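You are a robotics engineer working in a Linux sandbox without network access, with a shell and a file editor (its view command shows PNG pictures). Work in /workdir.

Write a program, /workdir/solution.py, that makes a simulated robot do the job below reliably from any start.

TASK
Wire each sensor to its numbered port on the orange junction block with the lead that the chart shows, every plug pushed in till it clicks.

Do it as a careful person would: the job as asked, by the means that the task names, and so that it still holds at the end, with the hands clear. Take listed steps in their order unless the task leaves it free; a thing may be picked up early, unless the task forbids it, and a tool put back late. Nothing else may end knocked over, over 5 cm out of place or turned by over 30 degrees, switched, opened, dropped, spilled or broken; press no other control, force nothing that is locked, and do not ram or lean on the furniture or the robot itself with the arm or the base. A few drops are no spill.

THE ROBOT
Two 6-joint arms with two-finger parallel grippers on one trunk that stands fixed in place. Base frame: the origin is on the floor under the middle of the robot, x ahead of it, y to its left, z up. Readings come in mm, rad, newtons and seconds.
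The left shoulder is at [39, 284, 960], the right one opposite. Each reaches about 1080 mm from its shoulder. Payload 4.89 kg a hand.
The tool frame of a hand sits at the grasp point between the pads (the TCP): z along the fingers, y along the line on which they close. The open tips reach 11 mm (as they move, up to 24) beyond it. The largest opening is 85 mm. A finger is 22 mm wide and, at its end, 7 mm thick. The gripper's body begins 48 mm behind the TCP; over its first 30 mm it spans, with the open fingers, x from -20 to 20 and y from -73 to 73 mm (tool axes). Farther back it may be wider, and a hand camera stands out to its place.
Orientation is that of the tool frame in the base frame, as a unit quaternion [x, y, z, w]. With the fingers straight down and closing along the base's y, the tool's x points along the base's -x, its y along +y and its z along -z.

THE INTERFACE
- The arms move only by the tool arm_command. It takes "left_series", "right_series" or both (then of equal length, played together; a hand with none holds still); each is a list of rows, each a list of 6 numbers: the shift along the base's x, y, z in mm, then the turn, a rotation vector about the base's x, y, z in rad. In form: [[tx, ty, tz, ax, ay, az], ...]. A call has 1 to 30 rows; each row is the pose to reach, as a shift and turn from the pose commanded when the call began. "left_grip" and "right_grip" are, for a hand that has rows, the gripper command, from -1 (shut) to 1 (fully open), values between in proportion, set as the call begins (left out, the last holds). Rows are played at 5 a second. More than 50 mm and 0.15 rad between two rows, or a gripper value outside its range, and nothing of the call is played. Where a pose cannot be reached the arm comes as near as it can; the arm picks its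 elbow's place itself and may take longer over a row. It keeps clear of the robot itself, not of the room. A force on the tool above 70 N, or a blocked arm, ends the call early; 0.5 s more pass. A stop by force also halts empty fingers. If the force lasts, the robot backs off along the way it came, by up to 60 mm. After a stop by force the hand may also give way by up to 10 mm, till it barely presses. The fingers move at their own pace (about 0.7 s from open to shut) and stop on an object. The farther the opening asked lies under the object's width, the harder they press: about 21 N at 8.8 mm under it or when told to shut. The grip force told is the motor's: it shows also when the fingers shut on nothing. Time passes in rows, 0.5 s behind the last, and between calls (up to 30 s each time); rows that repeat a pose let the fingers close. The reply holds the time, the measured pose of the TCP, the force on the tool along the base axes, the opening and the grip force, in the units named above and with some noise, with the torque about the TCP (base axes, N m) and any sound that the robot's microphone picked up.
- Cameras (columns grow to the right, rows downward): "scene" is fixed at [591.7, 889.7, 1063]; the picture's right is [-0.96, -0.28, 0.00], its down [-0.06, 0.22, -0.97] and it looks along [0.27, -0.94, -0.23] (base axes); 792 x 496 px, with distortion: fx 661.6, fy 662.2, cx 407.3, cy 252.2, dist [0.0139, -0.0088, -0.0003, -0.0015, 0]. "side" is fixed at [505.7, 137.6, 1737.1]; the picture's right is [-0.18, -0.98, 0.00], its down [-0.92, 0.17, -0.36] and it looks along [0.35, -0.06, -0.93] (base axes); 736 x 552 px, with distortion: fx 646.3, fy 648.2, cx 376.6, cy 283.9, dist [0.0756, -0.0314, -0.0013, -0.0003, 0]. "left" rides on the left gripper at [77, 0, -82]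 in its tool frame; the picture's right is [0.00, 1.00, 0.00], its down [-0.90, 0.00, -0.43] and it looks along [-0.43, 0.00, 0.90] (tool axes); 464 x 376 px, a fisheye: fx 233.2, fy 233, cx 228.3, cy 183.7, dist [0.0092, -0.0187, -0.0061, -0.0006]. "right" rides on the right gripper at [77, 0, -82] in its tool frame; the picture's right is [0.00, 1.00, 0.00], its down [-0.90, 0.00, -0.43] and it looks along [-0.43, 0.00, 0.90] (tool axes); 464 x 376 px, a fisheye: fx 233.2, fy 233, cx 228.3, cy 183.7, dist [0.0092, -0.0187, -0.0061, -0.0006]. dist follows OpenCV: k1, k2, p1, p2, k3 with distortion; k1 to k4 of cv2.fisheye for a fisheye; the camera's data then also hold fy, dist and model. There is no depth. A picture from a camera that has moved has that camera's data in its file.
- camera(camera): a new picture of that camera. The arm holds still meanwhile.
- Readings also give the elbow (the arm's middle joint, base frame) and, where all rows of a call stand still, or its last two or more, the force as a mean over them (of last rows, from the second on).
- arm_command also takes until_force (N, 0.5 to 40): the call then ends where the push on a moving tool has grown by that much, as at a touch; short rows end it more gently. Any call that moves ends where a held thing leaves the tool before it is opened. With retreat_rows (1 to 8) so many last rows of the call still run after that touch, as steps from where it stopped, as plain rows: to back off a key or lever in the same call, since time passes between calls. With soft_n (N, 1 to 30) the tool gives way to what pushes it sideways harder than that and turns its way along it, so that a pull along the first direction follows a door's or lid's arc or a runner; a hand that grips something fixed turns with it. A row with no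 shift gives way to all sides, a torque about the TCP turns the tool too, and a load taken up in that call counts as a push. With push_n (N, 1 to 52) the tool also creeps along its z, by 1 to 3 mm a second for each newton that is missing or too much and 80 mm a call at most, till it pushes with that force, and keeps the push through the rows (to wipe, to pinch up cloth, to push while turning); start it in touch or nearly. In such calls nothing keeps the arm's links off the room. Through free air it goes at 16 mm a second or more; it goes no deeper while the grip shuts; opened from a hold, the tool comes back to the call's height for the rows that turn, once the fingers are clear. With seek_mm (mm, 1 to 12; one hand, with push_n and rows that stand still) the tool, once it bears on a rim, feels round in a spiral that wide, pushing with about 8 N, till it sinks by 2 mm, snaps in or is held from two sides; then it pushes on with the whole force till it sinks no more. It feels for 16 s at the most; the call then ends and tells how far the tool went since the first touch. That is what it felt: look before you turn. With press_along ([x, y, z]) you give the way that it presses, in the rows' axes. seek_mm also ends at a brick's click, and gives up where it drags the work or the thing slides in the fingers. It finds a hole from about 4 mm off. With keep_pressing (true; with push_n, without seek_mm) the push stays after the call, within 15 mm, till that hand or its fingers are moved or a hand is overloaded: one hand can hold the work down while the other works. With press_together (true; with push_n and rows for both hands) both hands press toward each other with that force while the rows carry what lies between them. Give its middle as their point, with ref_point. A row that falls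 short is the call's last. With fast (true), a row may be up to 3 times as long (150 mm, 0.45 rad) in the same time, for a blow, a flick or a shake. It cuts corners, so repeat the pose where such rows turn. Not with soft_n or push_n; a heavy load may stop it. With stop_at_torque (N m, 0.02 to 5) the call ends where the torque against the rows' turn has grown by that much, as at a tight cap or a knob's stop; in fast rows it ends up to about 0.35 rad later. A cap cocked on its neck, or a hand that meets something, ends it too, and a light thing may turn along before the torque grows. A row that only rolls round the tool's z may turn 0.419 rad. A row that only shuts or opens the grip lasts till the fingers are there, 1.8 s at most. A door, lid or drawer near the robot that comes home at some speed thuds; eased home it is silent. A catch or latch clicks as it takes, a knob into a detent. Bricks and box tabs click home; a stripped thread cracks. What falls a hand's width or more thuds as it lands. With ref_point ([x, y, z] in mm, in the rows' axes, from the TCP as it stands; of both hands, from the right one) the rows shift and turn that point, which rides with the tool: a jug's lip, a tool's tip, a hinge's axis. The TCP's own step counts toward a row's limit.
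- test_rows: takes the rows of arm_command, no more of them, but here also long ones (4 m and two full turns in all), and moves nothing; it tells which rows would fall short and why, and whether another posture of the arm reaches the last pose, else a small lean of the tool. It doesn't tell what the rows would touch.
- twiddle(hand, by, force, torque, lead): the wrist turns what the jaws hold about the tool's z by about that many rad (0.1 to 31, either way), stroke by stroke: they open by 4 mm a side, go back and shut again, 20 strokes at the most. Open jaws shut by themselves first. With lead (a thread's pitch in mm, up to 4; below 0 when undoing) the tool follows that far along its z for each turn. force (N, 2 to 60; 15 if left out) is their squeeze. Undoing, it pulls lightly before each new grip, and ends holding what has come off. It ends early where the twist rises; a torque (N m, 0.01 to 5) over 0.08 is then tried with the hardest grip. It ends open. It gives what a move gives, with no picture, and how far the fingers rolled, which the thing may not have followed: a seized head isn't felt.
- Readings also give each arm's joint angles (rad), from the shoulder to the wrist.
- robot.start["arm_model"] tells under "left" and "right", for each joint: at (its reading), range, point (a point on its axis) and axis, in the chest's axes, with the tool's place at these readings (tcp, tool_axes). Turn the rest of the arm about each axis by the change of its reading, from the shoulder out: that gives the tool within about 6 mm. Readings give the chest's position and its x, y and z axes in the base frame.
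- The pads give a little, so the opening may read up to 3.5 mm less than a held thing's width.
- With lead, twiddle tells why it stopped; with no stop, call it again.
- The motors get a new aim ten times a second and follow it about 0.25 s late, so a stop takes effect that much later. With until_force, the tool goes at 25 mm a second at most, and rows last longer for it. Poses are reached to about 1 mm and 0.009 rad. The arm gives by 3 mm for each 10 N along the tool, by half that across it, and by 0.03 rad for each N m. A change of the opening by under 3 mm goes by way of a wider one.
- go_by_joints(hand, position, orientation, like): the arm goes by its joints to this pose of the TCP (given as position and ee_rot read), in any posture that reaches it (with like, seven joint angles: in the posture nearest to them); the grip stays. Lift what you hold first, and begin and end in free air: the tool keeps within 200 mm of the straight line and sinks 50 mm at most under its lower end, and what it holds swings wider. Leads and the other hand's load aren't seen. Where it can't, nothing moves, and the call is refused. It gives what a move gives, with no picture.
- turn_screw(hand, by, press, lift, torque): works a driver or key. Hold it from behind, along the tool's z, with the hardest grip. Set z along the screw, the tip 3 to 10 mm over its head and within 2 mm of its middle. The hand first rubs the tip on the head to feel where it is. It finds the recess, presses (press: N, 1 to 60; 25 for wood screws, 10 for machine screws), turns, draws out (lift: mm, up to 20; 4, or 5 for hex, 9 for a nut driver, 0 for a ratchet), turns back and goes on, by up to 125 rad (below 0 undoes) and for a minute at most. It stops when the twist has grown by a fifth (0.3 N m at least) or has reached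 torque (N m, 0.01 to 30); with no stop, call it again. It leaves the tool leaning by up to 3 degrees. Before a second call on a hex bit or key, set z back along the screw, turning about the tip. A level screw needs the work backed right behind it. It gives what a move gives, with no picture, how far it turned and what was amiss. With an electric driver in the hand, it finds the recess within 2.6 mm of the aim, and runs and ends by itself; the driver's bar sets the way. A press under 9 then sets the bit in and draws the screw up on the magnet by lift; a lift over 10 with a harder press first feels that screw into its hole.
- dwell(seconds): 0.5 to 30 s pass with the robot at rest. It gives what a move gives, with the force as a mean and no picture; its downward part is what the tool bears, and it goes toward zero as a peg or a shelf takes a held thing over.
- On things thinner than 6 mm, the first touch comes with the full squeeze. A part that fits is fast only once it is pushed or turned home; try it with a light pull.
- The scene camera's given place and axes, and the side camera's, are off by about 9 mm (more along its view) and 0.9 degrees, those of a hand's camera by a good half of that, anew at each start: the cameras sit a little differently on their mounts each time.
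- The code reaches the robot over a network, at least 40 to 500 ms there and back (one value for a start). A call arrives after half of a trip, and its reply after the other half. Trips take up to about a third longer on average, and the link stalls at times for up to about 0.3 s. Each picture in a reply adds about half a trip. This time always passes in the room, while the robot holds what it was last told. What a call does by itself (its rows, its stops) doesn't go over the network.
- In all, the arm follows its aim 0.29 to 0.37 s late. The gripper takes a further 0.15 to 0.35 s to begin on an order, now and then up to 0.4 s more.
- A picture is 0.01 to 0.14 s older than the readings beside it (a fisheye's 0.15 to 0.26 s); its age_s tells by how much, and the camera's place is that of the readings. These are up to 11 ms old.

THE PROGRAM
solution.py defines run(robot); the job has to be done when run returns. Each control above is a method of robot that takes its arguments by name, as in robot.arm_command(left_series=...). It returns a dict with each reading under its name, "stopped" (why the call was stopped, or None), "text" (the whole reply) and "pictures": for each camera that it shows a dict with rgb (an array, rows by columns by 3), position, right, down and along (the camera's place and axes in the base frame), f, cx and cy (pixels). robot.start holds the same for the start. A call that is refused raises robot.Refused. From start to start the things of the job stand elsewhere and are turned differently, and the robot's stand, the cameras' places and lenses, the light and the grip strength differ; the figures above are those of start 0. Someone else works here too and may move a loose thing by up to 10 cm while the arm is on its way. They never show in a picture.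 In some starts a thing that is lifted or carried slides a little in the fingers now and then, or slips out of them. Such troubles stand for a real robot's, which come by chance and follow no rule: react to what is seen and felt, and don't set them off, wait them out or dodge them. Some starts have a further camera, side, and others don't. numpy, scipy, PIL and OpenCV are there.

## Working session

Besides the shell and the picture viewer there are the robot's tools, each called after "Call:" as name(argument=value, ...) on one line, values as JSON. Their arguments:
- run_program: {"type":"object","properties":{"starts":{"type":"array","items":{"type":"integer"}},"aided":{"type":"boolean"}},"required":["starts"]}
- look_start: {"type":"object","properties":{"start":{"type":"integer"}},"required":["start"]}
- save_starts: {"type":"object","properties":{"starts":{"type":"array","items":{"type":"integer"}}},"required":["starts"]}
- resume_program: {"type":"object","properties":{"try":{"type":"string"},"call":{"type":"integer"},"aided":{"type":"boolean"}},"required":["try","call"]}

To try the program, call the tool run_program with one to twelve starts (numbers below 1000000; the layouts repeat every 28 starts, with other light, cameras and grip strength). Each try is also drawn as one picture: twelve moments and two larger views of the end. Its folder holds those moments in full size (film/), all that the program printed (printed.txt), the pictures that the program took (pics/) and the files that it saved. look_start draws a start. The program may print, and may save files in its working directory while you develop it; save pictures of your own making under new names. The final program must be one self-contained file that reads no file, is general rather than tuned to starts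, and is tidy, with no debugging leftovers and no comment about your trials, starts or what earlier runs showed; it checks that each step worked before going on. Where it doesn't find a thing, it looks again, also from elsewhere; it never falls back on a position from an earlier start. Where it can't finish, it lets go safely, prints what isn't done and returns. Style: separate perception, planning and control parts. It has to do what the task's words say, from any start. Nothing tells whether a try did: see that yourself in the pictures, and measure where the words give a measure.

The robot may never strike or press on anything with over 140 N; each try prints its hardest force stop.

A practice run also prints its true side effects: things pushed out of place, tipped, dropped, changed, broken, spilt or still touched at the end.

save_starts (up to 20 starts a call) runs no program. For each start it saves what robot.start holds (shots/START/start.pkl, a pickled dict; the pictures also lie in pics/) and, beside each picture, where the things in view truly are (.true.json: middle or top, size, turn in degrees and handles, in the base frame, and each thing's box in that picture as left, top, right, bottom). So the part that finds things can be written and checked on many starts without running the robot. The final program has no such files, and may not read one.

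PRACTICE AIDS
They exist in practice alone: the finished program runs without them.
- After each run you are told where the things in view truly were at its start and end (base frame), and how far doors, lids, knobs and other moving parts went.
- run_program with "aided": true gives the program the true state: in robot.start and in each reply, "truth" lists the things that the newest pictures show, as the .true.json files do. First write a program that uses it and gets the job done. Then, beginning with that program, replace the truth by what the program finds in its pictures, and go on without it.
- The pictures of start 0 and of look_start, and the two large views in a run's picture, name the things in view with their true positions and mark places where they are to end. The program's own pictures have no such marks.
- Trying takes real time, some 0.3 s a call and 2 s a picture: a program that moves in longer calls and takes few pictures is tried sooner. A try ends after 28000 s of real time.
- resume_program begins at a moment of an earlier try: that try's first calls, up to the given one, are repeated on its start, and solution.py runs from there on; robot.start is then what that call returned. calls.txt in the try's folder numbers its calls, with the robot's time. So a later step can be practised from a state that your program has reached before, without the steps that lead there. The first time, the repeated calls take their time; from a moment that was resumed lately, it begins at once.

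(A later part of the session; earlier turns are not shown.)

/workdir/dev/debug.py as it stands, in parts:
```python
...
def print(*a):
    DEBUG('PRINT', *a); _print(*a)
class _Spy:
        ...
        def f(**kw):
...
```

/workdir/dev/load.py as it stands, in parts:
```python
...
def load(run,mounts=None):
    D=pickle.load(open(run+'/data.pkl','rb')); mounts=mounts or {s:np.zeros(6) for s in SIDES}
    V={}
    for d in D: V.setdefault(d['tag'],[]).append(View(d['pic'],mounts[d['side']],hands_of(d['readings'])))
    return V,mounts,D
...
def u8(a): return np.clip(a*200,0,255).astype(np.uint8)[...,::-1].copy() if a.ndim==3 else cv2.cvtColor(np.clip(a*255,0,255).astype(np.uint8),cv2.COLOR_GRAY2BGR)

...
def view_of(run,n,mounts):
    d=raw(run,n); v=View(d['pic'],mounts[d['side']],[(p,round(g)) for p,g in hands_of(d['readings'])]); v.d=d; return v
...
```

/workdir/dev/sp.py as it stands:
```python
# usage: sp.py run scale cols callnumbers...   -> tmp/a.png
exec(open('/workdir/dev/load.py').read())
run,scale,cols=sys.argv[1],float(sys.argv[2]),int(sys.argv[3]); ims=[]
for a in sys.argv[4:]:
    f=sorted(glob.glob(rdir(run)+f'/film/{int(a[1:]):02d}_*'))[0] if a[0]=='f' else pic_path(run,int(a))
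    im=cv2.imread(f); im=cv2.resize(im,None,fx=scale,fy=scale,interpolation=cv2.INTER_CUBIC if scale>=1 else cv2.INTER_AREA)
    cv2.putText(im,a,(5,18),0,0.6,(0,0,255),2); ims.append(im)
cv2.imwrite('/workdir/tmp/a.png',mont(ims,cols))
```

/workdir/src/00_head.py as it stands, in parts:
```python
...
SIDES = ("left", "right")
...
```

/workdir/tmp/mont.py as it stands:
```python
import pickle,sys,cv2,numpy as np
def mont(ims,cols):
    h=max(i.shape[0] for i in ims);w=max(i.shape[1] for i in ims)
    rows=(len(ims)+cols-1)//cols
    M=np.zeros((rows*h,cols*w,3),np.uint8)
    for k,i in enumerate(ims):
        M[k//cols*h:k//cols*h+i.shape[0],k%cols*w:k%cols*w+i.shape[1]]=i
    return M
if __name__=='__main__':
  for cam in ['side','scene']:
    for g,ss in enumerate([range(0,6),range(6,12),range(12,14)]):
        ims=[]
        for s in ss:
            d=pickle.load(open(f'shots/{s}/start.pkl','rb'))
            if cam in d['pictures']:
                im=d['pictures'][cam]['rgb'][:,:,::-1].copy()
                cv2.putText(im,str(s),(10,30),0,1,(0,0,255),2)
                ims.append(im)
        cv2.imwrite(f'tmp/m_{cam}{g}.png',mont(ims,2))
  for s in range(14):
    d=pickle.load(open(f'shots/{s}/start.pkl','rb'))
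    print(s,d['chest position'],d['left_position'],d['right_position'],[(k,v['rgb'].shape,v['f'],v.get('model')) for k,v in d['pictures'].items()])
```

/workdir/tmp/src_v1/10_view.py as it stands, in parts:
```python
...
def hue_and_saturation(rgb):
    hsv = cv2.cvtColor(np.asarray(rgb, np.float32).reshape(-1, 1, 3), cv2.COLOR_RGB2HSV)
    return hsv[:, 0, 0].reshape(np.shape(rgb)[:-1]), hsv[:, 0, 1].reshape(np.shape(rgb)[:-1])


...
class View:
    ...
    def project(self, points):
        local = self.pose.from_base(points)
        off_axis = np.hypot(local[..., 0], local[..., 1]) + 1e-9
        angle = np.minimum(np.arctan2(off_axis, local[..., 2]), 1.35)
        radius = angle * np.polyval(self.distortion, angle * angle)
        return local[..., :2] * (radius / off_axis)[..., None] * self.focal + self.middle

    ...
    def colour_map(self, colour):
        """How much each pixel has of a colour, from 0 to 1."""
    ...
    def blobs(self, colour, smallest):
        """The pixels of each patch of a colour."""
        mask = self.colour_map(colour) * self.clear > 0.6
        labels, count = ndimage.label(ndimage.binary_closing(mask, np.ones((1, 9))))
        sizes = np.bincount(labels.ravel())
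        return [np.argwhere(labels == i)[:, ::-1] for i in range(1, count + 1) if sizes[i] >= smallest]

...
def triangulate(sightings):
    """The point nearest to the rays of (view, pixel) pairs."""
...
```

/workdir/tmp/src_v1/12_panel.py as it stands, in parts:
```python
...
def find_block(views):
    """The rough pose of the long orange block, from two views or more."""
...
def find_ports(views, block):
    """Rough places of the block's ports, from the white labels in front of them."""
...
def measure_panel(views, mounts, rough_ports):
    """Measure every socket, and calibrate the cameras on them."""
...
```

Call:
run_program(starts=[0,1,2,3,4,5], aided=true)

```text
start 0: the program ran to its end; ended at 1474 s after 606 calls; force stops 0; side effects: none; picture: runs/009_start0/film.png
truly, at the start (base frame, mm): yellow lead middle [986.0, 301.0, 743.0]; yellow plug middle [974.0, 156.0, 747.0], turned -178.0 degrees; yellow plug middle [1019.0, 160.0, 747.0], turned -177.0 degrees; green lead middle [868.0, -322.0, 743.0]; green plug middle [879.0, -177.0, 747.0], turned 165.0 degrees; green plug middle [923.0, -187.0, 747.0], turned 165.0 degrees; black lead middle [922.0, 400.0, 743.0]; black plug middle [913.0, 256.0, 747.0], turned -177.0 degrees; black plug middle [957.0, 260.0, 747.0], turned -176.0 degrees; blue lead middle [921.0, -10.0, 743.0]; blue plug middle [873.0, 127.0, 747.0], turned -172.0 degrees; blue plug middle [918.0, 135.0, 747.0], turned -172.0 degrees; purple lead middle [1012.0, -200.0, 743.0]; purple plug middle [974.0, -64.0, 747.0], turned -172.0 degrees; purple plug middle [1012.0, -54.0, 747.0], turned -168.0 degrees
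truly, at the end (base frame, mm): yellow lead middle [860.0, 263.0, 804.0]; yellow plug middle [800.0, 140.0, 797.0], turned 143.0 degrees; yellow plug middle [800.0, 320.0, 797.0], turned 179.0 degrees; green lead middle [873.0, 134.0, 836.0]; green plug middle [800.0, 60.0, 799.0], turned 1.0 degrees; green plug middle [800.0, 255.0, 797.0], turned -90.0 degrees; black lead middle [818.0, 192.0, 835.0]; black plug middle [879.0, 124.0, 747.0], turned -175.0 degrees; black plug middle [799.0, 180.0, 797.0], turned 66.0 degrees; blue lead middle [819.0, -159.0, 822.0]; blue plug middle [800.0, -20.0, 797.0], turned -1.0 degrees; blue plug middle [799.0, -160.0, 797.0], turned -44.0 degrees; purple lead middle [844.0, -71.0, 867.0]; purple plug middle [800.0, 100.0, 797.0], turned 44.0 degrees; purple plug middle [800.0, -225.0, 797.0], turned -2.0 degrees; wiring chart middle [1183.0, -47.0, 873.0], turned -102.0 degrees
Trying again: the fingers stopped 3.5 mm apart at the black lead.
Trying again: the fingers met something beside the black plug.
Trying again: the fingers met something beside the black plug.
Trying again: the fingers met something beside the black plug.
Trying again: the green plug is not where it was.
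Trying again: there is no room to take the green plug.
Trying again: there is no room to take the green plug.
Trying again: the black plug is not where it was.
Not wired: ['black']

start 1: the program ran to its end; ended at 1551 s after 681 calls; force stops 0; side effects: none; picture: runs/009_start1/film.png
truly, at the start (base frame, mm): yellow lead middle [998.0, 370.0, 743.0]; yellow plug middle [914.0, 252.0, 747.0], turned 152.0 degrees; yellow plug middle [954.0, 232.0, 747.0], turned 152.0 degrees; green lead middle [807.0, -297.0, 743.0]; green plug middle [830.0, -152.0, 747.0], turned 79.0 degrees; green plug middle [871.0, -170.0, 747.0], turned 153.0 degrees; black lead middle [849.0, 452.0, 743.0]; black plug middle [812.0, 312.0, 747.0], turned 173.0 degrees; black plug middle [857.0, 308.0, 747.0], turned 172.0 degrees; blue lead middle [856.0, -62.0, 743.0]; blue plug middle [817.0, 56.0, 747.0], turned -178.0 degrees; blue plug middle [862.0, 59.0, 747.0], turned -179.0 degrees; purple lead middle [928.0, -283.0, 743.0]; purple plug middle [931.0, -138.0, 747.0], turned 168.0 degrees; purple plug middle [975.0, -145.0, 747.0], turned 168.0 degrees
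truly, at the end (base frame, mm): yellow lead middle [814.0, 255.0, 809.0]; yellow plug middle [750.0, 140.0, 797.0], turned 143.0 degrees; yellow plug middle [750.0, 320.0, 797.0], turned 180.0 degrees; green lead middle [801.0, 174.0, 806.0]; green plug middle [750.0, 59.0, 797.0], turned -45.0 degrees; green plug middle [750.0, 255.0, 797.0], turned -45.0 degrees; black lead middle [699.0, 10.0, 805.0]; black plug middle [750.0, 179.0, 797.0], turned 179.0 degrees; black plug middle [750.0, -95.0, 798.0], turned -137.0 degrees; blue lead middle [664.0, -91.0, 739.0]; blue plug middle [749.0, -160.0, 797.0], turned 141.0 degrees; blue plug middle [631.0, -60.0, 531.0], turned 96.0 degrees; purple lead middle [722.0, -93.0, 776.0]; purple plug middle [897.0, -108.0, 747.0], turned 52.0 degrees; purple plug middle [588.0, -47.0, 717.0], turned -11.0 degrees
Trying again: the green plug cannot be put in as it is held.
Trying again: the fingers met something beside the blue plug.
Trying again: there is no room to take the purple plug.
Trying again: the purple plug is not where it was.
Trying again: the purple plug is not where it was.
Trying again: the purple plug is not where it was.
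Trying again: the purple plug is not where it was.
Trying again: the purple plug is not where it was.
Trying again: the purple plug is not where it was.
Not wired: ['purple', 'blue']

start 2: the program ran to its end; ended at 1495 s after 568 calls; force stops 0; side effects: none; picture: runs/009_start2/film.png
truly, at the start (base frame, mm): yellow lead middle [909.0, 123.0, 743.0]; yellow plug middle [908.0, -22.0, 747.0], turned -148.0 degrees; yellow plug middle [944.0, 4.0, 747.0], turned -146.0 degrees; green lead middle [852.0, -381.0, 743.0]; green plug middle [834.0, -237.0, 747.0], turned 175.0 degrees; green plug middle [879.0, -238.0, 747.0], turned 175.0 degrees; black lead middle [831.0, 328.0, 743.0]; black plug middle [844.0, 183.0, 747.0], turned -168.0 degrees; black plug middle [887.0, 194.0, 747.0], turned -170.0 degrees; blue lead middle [851.0, -121.0, 743.0]; blue plug middle [815.0, 15.0, 747.0], turned -173.0 degrees; blue plug middle [860.0, 22.0, 747.0], turned -173.0 degrees; purple lead middle [953.0, -243.0, 743.0]; purple plug middle [905.0, -106.0, 747.0], turned -171.0 degrees; purple plug middle [949.0, -98.0, 747.0], turned -172.0 degrees
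truly, at the end (base frame, mm): yellow lead middle [802.0, 107.0, 835.0]; yellow plug middle [750.0, 220.0, 797.0], turned 162.0 degrees; yellow plug middle [750.0, 40.0, 797.0], turned -172.0 degrees; green lead middle [819.0, 75.0, 839.0]; green plug middle [750.0, 155.0, 797.0], turned 45.0 degrees; green plug middle [750.0, -40.0, 797.0], turned 8.0 degrees; black lead middle [832.0, -69.0, 832.0]; black plug middle [751.0, 79.0, 800.0], turned -180.0 degrees; black plug middle [750.0, -195.0, 797.0], turned 175.0 degrees; blue lead middle [812.0, -224.0, 808.0]; blue plug middle [750.0, -120.0, 797.0], turned 0.0 degrees; blue plug middle [750.0, -260.0, 797.0], turned 0.0 degrees; purple lead middle [805.0, -170.0, 842.0]; purple plug middle [750.0, 0.0, 797.0], turned 52.0 degrees; purple plug middle [750.0, -325.0, 797.0], turned 1.0 degrees; wiring chart middle [1096.0, -141.0, 873.0], turned -92.0 degrees
Trying again: the fingers stopped 18.3 mm apart at the green lead.
Trying again: the fingers stopped 17.1 mm apart at the green lead.
Not wired: []

start 3: the program crashed; ended at 34 s after 30 calls; force stops 0; side effects: none; picture: runs/009_start3/film.png
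truly, at the start (base frame, mm): yellow lead middle [944.0, 163.0, 743.0]; yellow plug middle [932.0, 18.0, 747.0], turned -178.0 degrees; yellow plug middle [977.0, 21.0, 747.0], turned -178.0 degrees; green lead middle [804.0, -410.0, 743.0]; green plug middle [823.0, -264.0, 747.0], turned 81.0 degrees; green plug middle [864.0, -281.0, 747.0], turned 157.0 degrees; black lead middle [887.0, 327.0, 743.0]; black plug middle [826.0, 195.0, 747.0], turned 162.0 degrees; black plug middle [870.0, 183.0, 747.0], turned 162.0 degrees; blue lead middle [856.0, -163.0, 743.0]; blue plug middle [882.0, -33.0, 747.0], turned 152.0 degrees; blue plug middle [922.0, -53.0, 747.0], turned 152.0 degrees; purple lead middle [957.0, -403.0, 743.0]; purple plug middle [910.0, -266.0, 747.0], turned -172.0 degrees; purple plug middle [955.0, -258.0, 747.0], turned -172.0 degrees
truly, at the end (base frame, mm): yellow lead middle [944.0, 163.0, 743.0]; yellow plug middle [932.0, 18.0, 747.0], turned -178.0 degrees; yellow plug middle [977.0, 21.0, 747.0], turned -178.0 degrees; green lead middle [804.0, -410.0, 743.0]; green plug middle [823.0, -264.0, 747.0], turned 81.0 degrees; green plug middle [864.0, -281.0, 747.0], turned 157.0 degrees; black lead middle [887.0, 327.0, 743.0]; black plug middle [826.0, 195.0, 747.0], turned 162.0 degrees; black plug middle [870.0, 183.0, 747.0], turned 162.0 degrees; blue lead middle [856.0, -163.0, 743.0]; blue plug middle [882.0, -33.0, 747.0], turned 152.0 degrees; blue plug middle [922.0, -53.0, 747.0], turned 152.0 degrees; purple lead middle [957.0, -403.0, 743.0]; purple plug middle [910.0, -266.0, 747.0], turned -172.0 degrees; purple plug middle [955.0, -258.0, 747.0], turned -172.0 degrees; wiring chart middle [1118.0, -118.0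, 873.0], turned -93.0 degrees
Looking again: 0 rows are seen on the chart, and 5 sensors.
Looking again: 0 rows are seen on the chart, and 5 sensors.
Looking again: 0 rows are seen on the chart, and 5 sensors.
Looking again: 0 rows are seen on the chart, and 5 sensors.
Traceback (most recent call last):
  File "solution.py", line 1588, in run
    job.study()
    ~~~~~~~~~^^
  File "solution.py", line 1363, in study
    chart = first_success(lambda attempt: self.study_chart(panel, attempt), 5)
  File "solution.py", line 1582, in first_success
    return action(attempts - 1)
  File "solution.py", line 1363, in <lambda>
    chart = first_success(lambda attempt: self.study_chart(panel, attempt), 5)
                                          ~~~~~~~~~~~~~~~~^^^^^^^^^^^^^^^^
  File "solution.py", line 1357, in study_chart
    return read_chart(self.look({
  File "solution.py", line 548, in read_chart
    raise Trouble(f"{len(places)} rows are seen on the chart, and {len(panel.sensors)} sensors")
<run_path>.Trouble: 0 rows are seen on the chart, and 5 sensors

start 4: the program ran to its end; ended at 855 s after 380 calls; force stops 0; side effects: none; picture: runs/009_start4/film.png
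truly, at the start (base frame, mm): yellow lead middle [1000.0, 225.0, 743.0]; yellow plug middle [947.0, 89.0, 747.0], turned 166.0 degrees; yellow plug middle [991.0, 80.0, 747.0], turned 166.0 degrees; green lead middle [880.0, -323.0, 743.0]; green plug middle [887.0, -178.0, 747.0], turned 167.0 degrees; green plug middle [931.0, -187.0, 747.0], turned 167.0 degrees; black lead middle [936.0, 419.0, 743.0]; black plug middle [910.0, 276.0, 747.0], turned 177.0 degrees; black plug middle [955.0, 275.0, 747.0], turned 177.0 degrees; blue lead middle [874.0, 42.0, 743.0]; blue plug middle [886.0, 188.0, 747.0], turned 157.0 degrees; blue plug middle [928.0, 172.0, 747.0], turned 158.0 degrees; purple lead middle [1004.0, -211.0, 743.0]; purple plug middle [971.0, -70.0, 747.0], turned -178.0 degrees; purple plug middle [1016.0, -66.0, 747.0], turned -178.0 degrees
truly, at the end (base frame, mm): yellow lead middle [845.0, 237.0, 836.0]; yellow plug middle [800.0, 320.0, 797.0], turned -88.0 degrees; yellow plug middle [800.0, 140.0, 797.0], turned -180.0 degrees; green lead middle [887.0, 152.0, 832.0]; green plug middle [801.0, 61.0, 797.0], turned 1.0 degrees; green plug middle [801.0, 255.0, 797.0], turned 0.0 degrees; black lead middle [842.0, 18.0, 809.0]; black plug middle [800.0, -95.0, 797.0], turned 137.0 degrees; black plug middle [800.0, 180.0, 797.0], turned -180.0 degrees; blue lead middle [856.0, -108.0, 797.0]; blue plug middle [800.0, -20.0, 797.0], turned 0.0 degrees; blue plug middle [801.0, -159.0, 797.0], turned -179.0 degrees; purple lead middle [849.0, -67.0, 864.0]; purple plug middle [800.0, 99.0, 797.0], turned 38.0 degrees; purple plug middle [801.0, -226.0, 797.0], turned -1.0 degrees; wiring chart middle [1195.0, 77.0, 873.0], turned -102.0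 degrees
Not wired: []

start 5: the program ran to its end; ended at 862 s after 396 calls; force stops 0; side effects: none; picture: runs/009_start5/film.png
truly, at the start (base frame, mm): yellow lead middle [973.0, 172.0, 743.0]; yellow plug middle [975.0, 35.0, 747.0], turned -166.0 degrees; yellow plug middle [1021.0, 28.0, 747.0], turned -168.0 degrees; green lead middle [939.0, -360.0, 743.0]; green plug middle [891.0, -224.0, 747.0], turned -171.0 degrees; green plug middle [935.0, -215.0, 747.0], turned -171.0 degrees; black lead middle [919.0, 333.0, 743.0]; black plug middle [870.0, 197.0, 747.0], turned 168.0 degrees; black plug middle [926.0, 186.0, 747.0], turned 176.0 degrees; blue lead middle [868.0, -37.0, 743.0]; blue plug middle [870.0, 109.0, 747.0], turned 162.0 degrees; blue plug middle [913.0, 97.0, 747.0], turned 162.0 degrees; purple lead middle [969.0, -196.0, 743.0]; purple plug middle [966.0, -48.0, 747.0], turned 152.0 degrees; purple plug middle [1007.0, -67.0, 747.0], turned 153.0 degrees
truly, at the end (base frame, mm): yellow lead middle [731.0, 211.0, 842.0]; yellow plug middle [799.0, 270.0, 797.0], turned 90.0 degrees; yellow plug middle [800.0, 90.0, 798.0], turned -179.0 degrees; green lead middle [801.0, 163.0, 830.0]; green plug middle [799.0, 204.0, 797.0], turned 90.0 degrees; green plug middle [800.0, 10.0, 797.0], turned 8.0 degrees; black lead middle [821.0, 26.0, 845.0]; black plug middle [800.0, 130.0, 797.0], turned -180.0 degrees; black plug middle [800.0, -145.0, 797.0], turned -169.0 degrees; blue lead middle [748.0, -176.0, 807.0]; blue plug middle [800.0, -211.0, 797.0], turned 44.0 degrees; blue plug middle [800.0, -70.0, 797.0], turned 0.0 degrees; purple lead middle [824.0, 132.0, 848.0]; purple plug middle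 [800.0, 50.0, 797.0], turned 44.0 degrees; purple plug middle [823.0, 36.0, 808.0], turned 71.0 degrees
Trying again: the fingers stopped 3.6 mm apart at the black lead.
Not wired: ['purple', 'green']
```

```bash
cd /workdir && for d in runs/009_*; do echo "== $d"; grep -E "PRINT|pop|thud|THERE|back|lay|seek|push 2[19] |real" $d/log.txt | cut -c1-170; done
```

```text
== runs/009_start0
[125 252s] PRINT Trying again: the fingers stopped 3.5 mm apart at the black lead.
[142 296s] PRINT Trying again: the fingers met something beside the black plug.
[159 335s] PRINT Trying again: the fingers met something beside the black plug.
[176 383s] PRINT Trying again: the fingers met something beside the black plug.
[312 704s] heard pop
[312 708s] back the arm fell short [ 3.  -1.5 -2.6]
[322 718s] THERE green [800. 254. 798.] [0. 0. 0. 0. 0.]
[326 723s] heard thud
[331 766s] PRINT Trying again: the green plug is not where it was.
[350 829s] lay gre(-100,145,0;40)0.00 err [  88.1 -153.4   -3.4] tilt 90/86 ang 55
[438 1045s] PRINT Trying again: there is no room to take the green plug.
[458 1093s] PRINT Trying again: there is no room to take the green plug.
[482 1173s] lay gre(-120,145,0;40)0.00 err [ 90.1 -68.4  -4.4] tilt 90/90 ang 159
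[544 1302s] PRINT Trying again: the black plug is not where it was.
[568 1377s] lay bla(-340,115,0;60)0.00 err [115.6 238.7 -49.4] tilt 90/0
[570 1378s] heard pop
[585 1408s] THERE black [800. 179. 798.] [0.17 0.04 0.   0.03 0.  ]
[606 1474s] real 2203 cpu 554
[606 1474s] PRINT Not wired: ['black']
== runs/009_start1
[40 70s] lay gre(280,70,0;100)0.63 err [-84.2 -53.5   0.2] tilt 90/90 ang 21
[44 84s] PRINT Trying again: the green plug cannot be put in as it is held.
[106 212s] heard pop
[106 216s] back None [ 0.8  1.3 -1.8]
[116 226s] THERE blue [ 751. -160.  797.] [0. 0. 0. 0. 0.]
[205 462s] heard pop
[228 505s] THERE blue [751. -20. 798.] [0. 0. 0. 0. 0.]
[290 658s] push 21 11.08 [ 1.11  0.1  17.55] ['snap']
[391 891s] PRINT Trying again: the fingers met something beside the blue plug.
[394 894s] heard pop, pop
[405 912s] THERE purple [ 751. -224.  798.] [0. 0. 0. 0. 0.]
[405 912s] THERE purple [750. 100. 798.] [0. 0. 0. 0.]
[529 1246s] PRINT Trying again: there is no room to take the purple plug.
[554 1329s] lay pur(180,115,0;-60)0.00 err [165.6  56.5  -5.8] tilt 90/90 ang 7
[556 1330s] heard pop
[570 1355s] THERE purple [750. 100. 798.] [0. 0. 0. 0.]
[579 1379s] PRINT Trying again: the purple plug is not where it was.
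[599 1413s] PRINT Trying again: the purple plug is not where it was.
[619 1445s] PRINT Trying again: the purple plug is not where it was.
[639 1478s] PRINT Trying again: the purple plug is not where it was.
[659 1512s] PRINT Trying again: the purple plug is not where it was.
[679 1547s] PRINT Trying again: the purple plug is not where it was.
[681 1551s] real 2305 cpu 567
[681 1551s] PRINT Not wired: ['purple', 'blue']
== runs/009_start2
[64 154s] lay blu(40,115,0;80)0.00 err [  4.5 -87.9  -0.2] tilt 90/90 ang 10
[147 358s] lay bla(-300,115,0;60)0.00 err [-21.1  85.1   0.8] tilt 90/90 ang 137
[232 579s] lay yel(140,130,0;-80)0.00 err [   3.2 -132.     0.8] tilt 90/90 ang 11
[238 592s] heard pop
[247 608s] THERE black [ 749. -195.  798.] [0.   0.   0.   0.   0.07]
[329 843s] seek [1.3, -1.7, -10.5] 11.49 ['snap']
[380 988s] lay gre(120,160,0;80)0.00 err [33.2 96.9  0.8] tilt 90/90 ang 10
[433 1140s] PRINT Trying again: the fingers stopped 18.3 mm apart at the green lead.
[451 1182s] PRINT Trying again: the fingers stopped 17.1 mm apart at the green lead.
[469 1224s] lay gre(100,190,0;-20)0.00 err [137.3  43.8  -1.2] tilt 90/94 ang 116
[471 1225s] heard pop
[485 1256s] THERE black [ 749. -195.  798.] [0.   0.   0.   0.   0.05]
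[523 1391s] lay bla(60,115,0;-60)0.00 err [ 13.5 147.1  -1.2] tilt 90/86 ang 88
[568 1494s] real 2105 cpu 375
[568 1494s] PRINT Not wired: []
== runs/009_start3
[18 22s] PRINT Looking again: 0 rows are seen on the chart, and 5 sensors.
[21 24s] PRINT Looking again: 0 rows are seen on the chart, and 5 sensors.
[24 27s] PRINT Looking again: 0 rows are seen on the chart, and 5 sensors.
[27 30s] PRINT Looking again: 0 rows are seen on the chart, and 5 sensors.
== runs/009_start4
[65 139s] lay blu(-40,100,0;80)0.00 err [-54.  -96.8   0.7] tilt 90/90 ang 1
[334 758s] lay yel(-260,115,0;60)0.00 err [114.3 200.2 -49.3] tilt 90/0 ang 89
[380 855s] real 1225 cpu 142
[380 855s] PRINT Not wired: []
== runs/009_start5
[127 268s] lay blu(-60,100,0;80)0.00 err [31.3 55.4 -0.1] tilt 90/90 ang 1
[209 445s] PRINT Trying again: the fingers stopped 3.6 mm apart at the black lead.
[240 519s] seek [-0.7, 0.9, -10.0] 10.95 ['snap']
[293 638s] heard pop
[315 677s] THERE purple [ 801. -274.  798.] [0. 0. 0. 0. 0.]
[340 744s] seek [1.0, 1.1, -10.6] 10.33 ['snap']
[353 763s] THERE black [800. 130. 797.] [0.8  0.4  1.   0.35 1.  ]
[356 768s] THERE black [800. 130. 797.] [0.8  0.4  1.   0.35 1.   0.79]
[359 773s] THERE black [800. 130. 797.] [0.8  0.4  1.   0.35 1.   0.79 1.  ]
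[390 851s] THERE green [800. 205. 797.] [1.   1.   0.31 0.2  0.04]
[393 856s] THERE black [800. 130. 797.] [0.14 0.99 0.46 0.94 1.   0.  ]
[396 861s] real 1393 cpu 157
[396 861s] PRINT Not wired: ['purple', 'green']
```

```bash
cd /workdir && cat > dev/lg.py <<'EOF'
import sys,glob,re
# usage: lg.py run from to [width]
run=sorted(glob.glob(f'/workdir/runs/{sys.argv[1]}*'))[0]; a,b=int(sys.argv[2]),int(sys.argv[3]); w=int(sys.argv[4]) if len(sys.argv)>4 else 130
for l in open(run+'/log.txt'):
    m=re.match(r'\[(\d+) ',l)
    if m and a<=int(m[1])<=b: print(re.sub(r' +',' ',l.rstrip())[:w])
print('pics',[int(f[-7:-4]) for f in sorted(glob.glob(run+'/v*.pkl')) if a<=int(f[-7:-4])<=b])
EOF
python3 dev/lg.py 009_start1 22 228 | grep -E "STEP|pics|pop|lay|held|grip"; python3 dev/sp.py 009_start1 1.0 3 84 98 99 109 191 195 210 211 221 2>&1 | tail -1
```

```text
[27 30s] STEP right gre(232,79,0;66)0.78 to 20 cost 1.1 at 33 open 26 pitch 64 yaw 0 roll -0
[30 43s] grip cost 1.0 at 33 open 26 pitch 64 yaw 0 roll 0
[40 70s] held 0.63 dtip [-2.58 0.47 0.78] dang 6.2 prior err [ 0.1 -0.5 -0.1] tilt 0/7 ang 7 seen err [ 0.5 -0.2 0.5] tilt 6/7 ang
[40 70s] lay gre(280,70,0;100)0.63 err [-84.2 -53.5 0.2] tilt 90/90 ang 21
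[44 84s] PRINT Trying again: the green plug cannot be put in as it is held.
[55 98s] STEP right blu(24,67,0;94)0.69 to 100 cost 2.2 at 33 open 20 pitch 55 yaw 0 roll -5
[58 110s] grip cost 2.2 at 33 open 20 pitch 55 yaw 0 roll -5
[67 132s] held 0.72 dtip [-0.16 2.16 0.33] dang 2.7 prior err [ 0.6 -0.6 0.2] tilt 0/2 ang 3 seen err [0.7 0.3 0.5] tilt 3/2 ang 2
[85 161s] STEP right blu(15,114,0;79)0.76 to 240 cost 0.0 at 33 open 26 pitch 45 yaw 0 roll -0
[88 173s] grip cost 0.0 at 33 open 26 pitch 45 yaw 0 roll 0
[98 198s] held 0.76 dtip [0.63 1.54 1.45] dang 5.4 prior err [ 2.4 -0.7 -0.2] tilt 0/5 seen err [0.5 1. 1.1] tilt 5/5 F [ 0.3 -0.3
[106 212s] heard pop
[122 241s] STEP left bla(-233,63,0;-95)0.82 to -100 cost 1.0 at 33 open 26 pitch 45 yaw 0 roll 0
[125 257s] grip cost 1.0 at 33 open 26 pitch 45 yaw 0 roll 0
[135 285s] held 0.86 dtip [ 0.57 -0.46 -1.02] dang 0.5 prior err [0. 0.2 1.5] tilt 0/1 ang 0 seen err [ 0.6 -0.1 0.5] tilt 1/1 ang
[159 328s] STEP left bla(-189,101,0;70)0.80 to 175 cost 0.4 at 33 open 26 pitch 55 yaw 0 roll -0
[162 345s] grip cost 0.4 at 33 open 26 pitch 55 yaw 0 roll 0
[172 374s] held 0.74 dtip [0.07 0.53 0.85] dang 1.4 prior err [ 0.4 0.2 -0.4] tilt 0/1 seen err [1. 0.3 0.4] tilt 2/1 F [-1. 0.4 0
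[196 416s] STEP left blu(100,-5,56;176)0.30 to 240 cost 5.3 at 38 open 26 pitch 55 yaw 0 roll -2
[199 441s] grip cost 2.2 at 38 open 26 pitch 45 yaw 0 roll -0
[205 462s] heard pop
[210 476s] held 0.75 dtip [ 0.18 0.2 -2.09] dang 5.0 prior err [-0.8 0. 2.3] tilt 0/2 seen err [1.7 0.6 0.1] tilt 5/2 F [ 0.4 0.4 
pics [23, 24, 26, 27, 30, 39, 40, 48, 49, 51, 52, 54, 55, 58, 66, 67, 78, 79, 81, 82, 84, 85, 88, 97, 98, 109, 110, 112, 113, 115, 116, 118, 119, 121, 122, 125, 134, 135, 146, 147, 149, 150, 152, 153, 155, 156, 158, 159, 162, 171, 172, 183, 184, 186, 187, 189, 190, 192, 193, 195, 196, 199, 209, 210, 221, 222, 224, 225, 227, 228]
ValueError: 99 is not in list
```

```bash
cd /workdir && python3 dev/sp.py 009_start1 1.0 3 82 88 97 98 110 113; python3 dev/lg.py 009_start0 265 322 | grep -E "STEP|pics|pop|lay|held|grip";  python3 dev/lg.py 009_start2 210 247 | grep -E "STEP|pics|pop|lay|held|grip"; python3 dev/lg.py 009_start5 255 315 | grep -E "STEP|pics|pop|lay|held|grip|gap"
```

```text
[267 598s] held 0.65 dtip [-0.94 0.91 -0.36] dang 2.4 prior err [ 0.3 -0.4 1.1] tilt 0/2 ang 0 seen err [-0.3 -0.6 0.7] tilt 3/2 a
[291 640s] STEP left gre(187,159,0;-69)0.74 to -175 cost 3.0 at 38 open 20 pitch 45 yaw 0 roll -5
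[294 657s] grip cost 2.1 at 38 open 20 pitch 45 yaw 0 roll -0
[304 689s] held 0.71 dtip [-0.09 -1.83 0.78] dang 1.8 prior err [-0.1 0.7 0.5] tilt 0/1 seen err [-0.6 -0.3 1.2] tilt 2/1 F [ 0.3 
[312 704s] heard pop
pics [266, 267, 278, 279, 281, 282, 284, 285, 287, 288, 290, 291, 294, 303, 304, 315, 316, 318, 319, 321, 322]
[225 544s] STEP right yel(8,126,0;-68)0.69 to TABLE cost 1.6 at 25 open 26 pitch 89 yaw 0 roll 0
[228 566s] grip cost 1.5 at 25 open 26 pitch 89 yaw 0 roll 0
[232 579s] lay yel(140,130,0;-80)0.00 err [ 3.2 -132. 0.8] tilt 90/90 ang 11
[238 592s] heard pop
[247 608s] STEP right yel(133,128,0;-50)0.66 to -240 cost 0.0 at 33 open 26 pitch 45 yaw 0 roll 0
pics [218, 219, 221, 222, 224, 225, 228, 240, 241, 243, 244, 246, 247]
[256 554s] grip cost 0.0 at 33 open 26 pitch 45 yaw 0 roll -0
[260 565s] gap 14.3 39.9 [-0.03 0.39 0.37]
[266 581s] held 0.60 dtip [-0.01 0.67 1.22] dang 0.9 prior err [-0.1 0.3 0.1] tilt 0/1 ang 0 seen err [0.2 0.5 1.3] tilt 1/1 ang 1
[284 611s] STEP right gre(218,66,0;-107)0.74 to -175 cost 3.6 at 38 open 26 pitch 64 yaw 0 roll 0
[287 621s] grip cost 3.7 at 38 open 26 pitch 64 yaw 0 roll 0
[291 633s] gap 14.4 39.6 [ 0.07 -0.02 0.33]
[293 638s] heard pop
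[297 648s] held 0.46 dtip [-1.11 0.82 -1.97] dang 2.1 prior err [-0.4 0. 1.2] tilt 0/1 seen err [-0.6 0.3 -0.8] tilt 2/1 F [-0.4 -
pics [256, 265, 266, 277, 278, 280, 281, 283, 284, 287, 296, 297, 308, 309, 311, 312, 314, 315]
```

View /workdir/tmp/a.png

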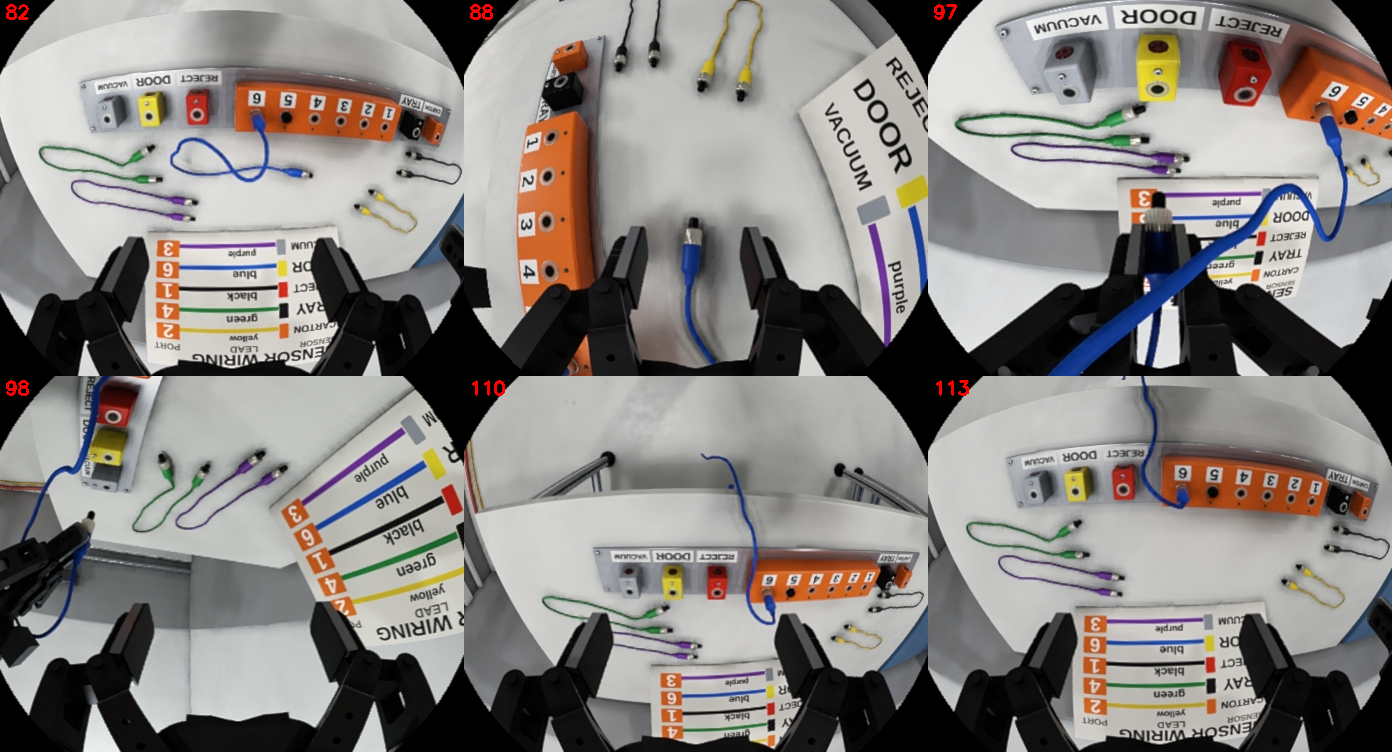

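```bash
cd /workdir && which gcc cc g++ clang tcc; nproc; python3 -c "import numba" 2>&1 | tail -1; for s in 0 2 4 5; do echo == $s; python3 dev/lg.py 009_start$s 0 345 | grep -E "STEP|pop|PRINT" | sed 's/ open.*pitch/ p/; s/ roll.*//; s/STEP //; s/PRINT Trying again: the//; s/ [0-9]*s\]/]/'; done; python3 dev/cloud.py 009_start0:120 009_start0:291 009_start2:225 009_start5:205 009_start5:284 009_start4:376 >/dev/null
```

```text
2
ModuleNotFoundError: No module named 'numba'
== 0
[27] right blu(-48,73,0;100)0.77 to 100 cost 1.8 at 33 p 55 yaw 6
[57] right blu(-61,122,0;93)0.74 to 240 cost 1.8 at 33 p 45 yaw 17
[88] left bla(-181,156,0;-84)0.73 to -100 cost 0.0 at 33 p 45 yaw 0
[118] left bla(-146,61,0;-156)0.65 to 175 cost 2.5 at 29 p 64 yaw 0
[125]  fingers stopped 3.5 mm apart at the black lead.
[136] left bla(-83,46,16;90)0.00 to TABLE cost 3.4 at 77 p 89 yaw 0
[142]  fingers met something beside the black plug.
[153] left bla(-83,42,20;95)0.00 to TABLE cost 3.7 at 75 p 89 yaw 0
[159]  fingers met something beside the black plug.
[170] left bla(-83,45,22;92)0.00 to TABLE cost 3.6 at 75 p 89 yaw 0
[176]  fingers met something beside the black plug.
[187] left yel(-84,223,0;-77)0.72 to -241 cost 3.8 at 29 p 64 yaw 23
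[218] left yel(-97,147,0;-66)0.73 to -60 cost 0.0 at 33 p 45 yaw 0
[254] right gre(257,79,0;77)0.66 to 20 cost 1.5 at 33 p 55 yaw 0
[291] left gre(187,159,0;-69)0.74 to -175 cost 3.0 at 38 p 45 yaw 0
[312] heard pop
[328] left gre(26,-2,57;-94)0.32 to TABLE cost 3.9 at 17 p 40 yaw 0
[331]  green plug is not where it was.
[343] left gre(-265,-95,-28;74)0.00 to TABLE cost 6.7 at 135 p 89 yaw 0
== 2
[27] right blu(-36,65,0;98)0.68 to 100 cost 2.0 at 33 p 45 yaw 0
[57] right blu(-48,110,-4;92)0.00 to TABLE cost 3.0 at 107 p 89 yaw 0
[78] right blu(8,119,0;81)0.75 to 240 cost 0.0 at 33 p 45 yaw 0
[109] left bla(-205,93,0;-76)0.74 to -100 cost 0.0 at 33 p 45 yaw 0
[139] left bla(-228,156,-4;-43)0.00 to TABLE cost 2.2 at 78 p 89 yaw 0
[163] left bla(-303,112,0;60)0.69 to 175 cost 0.0 at 33 p 45 yaw 0
[194] left yel(-25,194,0;-55)0.58 to -60 cost 0.0 at 33 p 45 yaw 0
[225] right yel(8,126,0;-68)0.69 to TABLE cost 1.6 at 25 p 89 yaw 0
[238] heard pop
[247] right yel(133,128,0;-50)0.66 to -240 cost 0.0 at 33 p 45 yaw 0
[279] left bla(22,206,0;-114)0.60 to 175 cost 3.8 at 33 p 45 yaw 34
[310] right pur(77,200,0;101)0.69 to 305 cost 1.4 at 33 p 45 yaw 11
[342] right pur(162,147,0;81)0.66 to -20 cost 0.6 at 33 p 45 yaw 0
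== 4
[27] left blu(-108,86,0;70)0.72 to 100 cost 1.1 at 33 p 64 yaw 0
[58] right blu(-77,147,10;73)0.00 to TABLE cost 7.1 at 135 p 72 yaw 0
[79] left blu(-146,56,0;127)0.67 to 240 cost 3.1 at 38 p 64 yaw 6
[110] left bla(-196,155,0;-90)0.67 to -100 cost 0.4 at 33 p 45 yaw 0
[140] left bla(-200,51,0;120)0.62 to 175 cost 2.0 at 33 p 64 yaw 0
[171] right gre(258,86,0;79)0.61 to 20 cost 0.2 at 33 p 45 yaw 0
[202] right gre(37,188,0;45)0.64 to -175 cost 0.8 at 38 p 45 yaw 0
[234] right pur(146,216,0;95)0.69 to 305 cost 3.0 at 33 p 45 yaw 29
[265] right pur(133,143,0;79)0.68 to -20 cost 0.0 at 33 p 45 yaw 0
[296] left yel(-0,191,0;-102)0.61 to -60 cost 7.0 at 33 p 45 yaw 23
[327] left yel(19,110,0;-68)0.48 to TABLE cost 2.9 at 17 p 89 yaw 0
== 5
[27] right pur(98,206,0;66)0.73 to 305 cost 0.0 at 33 p 45 yaw 0
[58] right pur(165,137,0;59)0.73 to -20 cost 0.0 at 33 p 45 yaw 0
[89] right blu(-67,112,0;75)0.75 to 100 cost 0.1 at 33 p 45 yaw 0
[120] left blu(-5,68,0;84)0.63 to TABLE cost 3.5 at 17 p 106 yaw 0
[141] right blu(-59,105,0;80)0.77 to 240 cost 0.0 at 33 p 45 yaw 0
[172] left bla(-167,70,0;-100)0.82 to -100 cost 0.1 at 33 p 45 yaw 0
[202] left bla(-157,125,0;-94)0.72 to 175 cost 0.2 at 33 p 45 yaw 0
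[209]  fingers stopped 3.6 mm apart at the black lead.
[221] left bla(-129,139,0;-58)0.66 to 175 cost 2.8 at 29 p 55 yaw 0
[253] right gre(246,135,0;101)0.71 to 20 cost 0.0 at 33 p 45 yaw 0
[284] right gre(218,66,0;-107)0.74 to -175 cost 3.6 at 38 p 64 yaw 0
[293] heard pop
[321] left yel(2,221,0;-76)0.71 to -60 cost 1.9 at 33 p 45 yaw 17which: no gcc in (/usr/local/sbin:/usr/local/bin:/usr/sbin:/usr/bin:/sbin:/bin)
which: no cc in (/usr/local/sbin:/usr/local/bin:/usr/sbin:/usr/bin:/sbin:/bin)
which: no g++ in (/usr/local/sbin:/usr/local/bin:/usr/sbin:/usr/bin:/sbin:/bin)
which: no clang in (/usr/local/sbin:/usr/local/bin:/usr/sbin:/usr/bin:/sbin:/bin)
which: no tcc in (/usr/local/sbin:/usr/local/bin:/usr/sbin:/usr/bin:/sbin:/bin)
```

View /workdir/tmp/a.png

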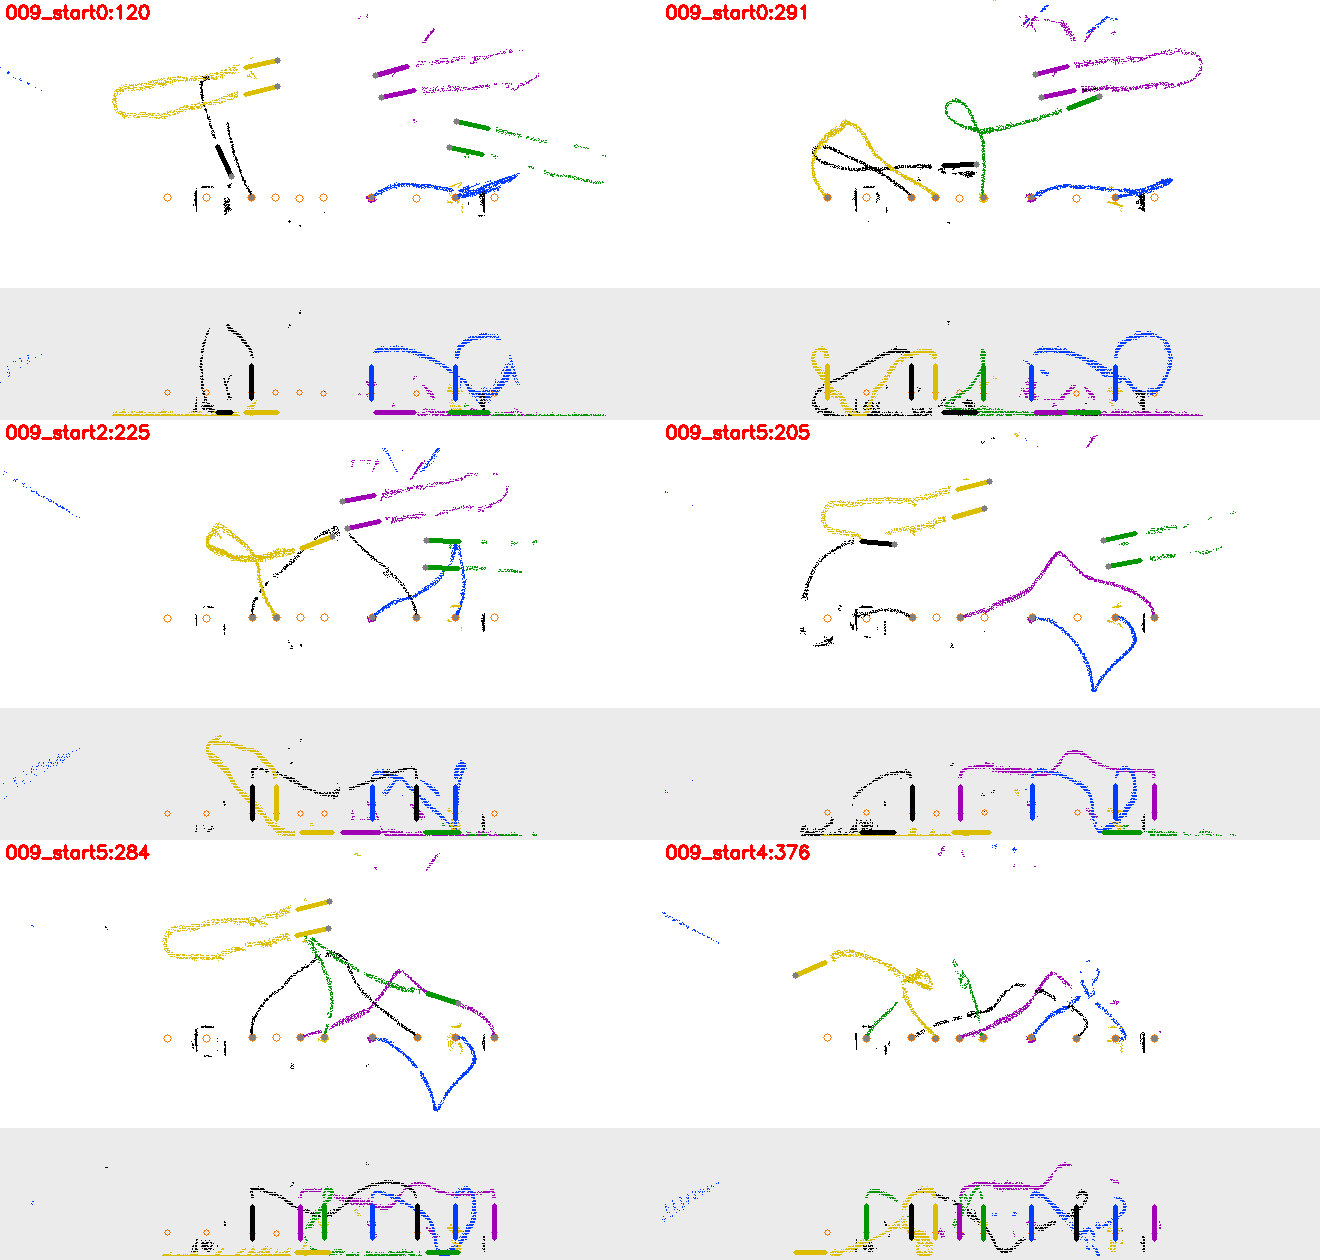

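```bash
cd /workdir && head -4 runs/009_start3/log.txt; cat > tmp/t5.py <<'EOF'
exec(open('/workdir/dev/load.py').read())
m={s:np.zeros(6) for s in SIDES}; r='009_start3'
V=[view_of(r,n,m) for n in (2,3,5,6,8,9,11,12,14,15)]
b=find_block(V[:2]); p=find_ports(V[:4],b); P=measure_panel(V,list(m.values()),p); print(m)
C=[view_of(r,n,m) for n in (17,18)]
for v in C: print([(len(b),b.mean(0).round()) for b in v.blobs('orange',50)], np.median(hue_and_saturation(v.rgb)[0][v.colour_map('orange')>0.6]))
cv2.imwrite('tmp/a.png',mont([u8(v.rgb) for v in C]+[u8(v.colour_map('orange')*0.7+0.3*v.clear) for v in C],2))
F=[[np.array([h['m10'],h['m01']])/h['m00'] for h in (cv2.moments(cv2.convexHull(b.astype(np.int32))) for b in v.blobs('orange',100))] for v in C]
for a in F[0]:
    d=[(np.linalg.norm(C[0].project(x:=triangulate([(C[0],a),(C[1],b)]))-a),x) for b in F[1]]; print(min(d,key=lambda t:t[0]))
EOF
python3 tmp/t5.py
```

```text
[15 15s] calib 32 0.07 0.49
[15 15s] calib 31 0.09 0.49
[15 15s] calib 63 0.08 0.51
[18 22s] PRINT Looking again: 0 rows are seen on the chart, and 5 sensors.
calib 32 0.07 0.49
calib 31 0.09 0.49
calib 63 0.08 0.51
{'left': array([ 3.58, -4.9 , -3.23, -0.  , -0.01, -0.  ]), 'right': array([ 2.06,  0.51, -6.35, -0.02,  0.  ,  0.01])}
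[(437, array([108.,  65.])), (450, array([107.,  91.])), (475, array([107., 116.])), (457, array([108., 142.])), (430, array([110., 167.])), (204, array([244., 167.]))] 22.33275
[] 22.119862Traceback (most recent call last):
  File "/workdir/tmp/t5.py", line 10, in <module>
    d=[(np.linalg.norm(C[0].project(x:=triangulate([(C[0],a),(C[1],b)]))-a),x) for b in F[1]]; print(min(d,key=lambda t:t[0]))
                                                                                                     ~~~^^^^^^^^^^^^^^^^^^^^^
ValueError: min() iterable argument is empty
```

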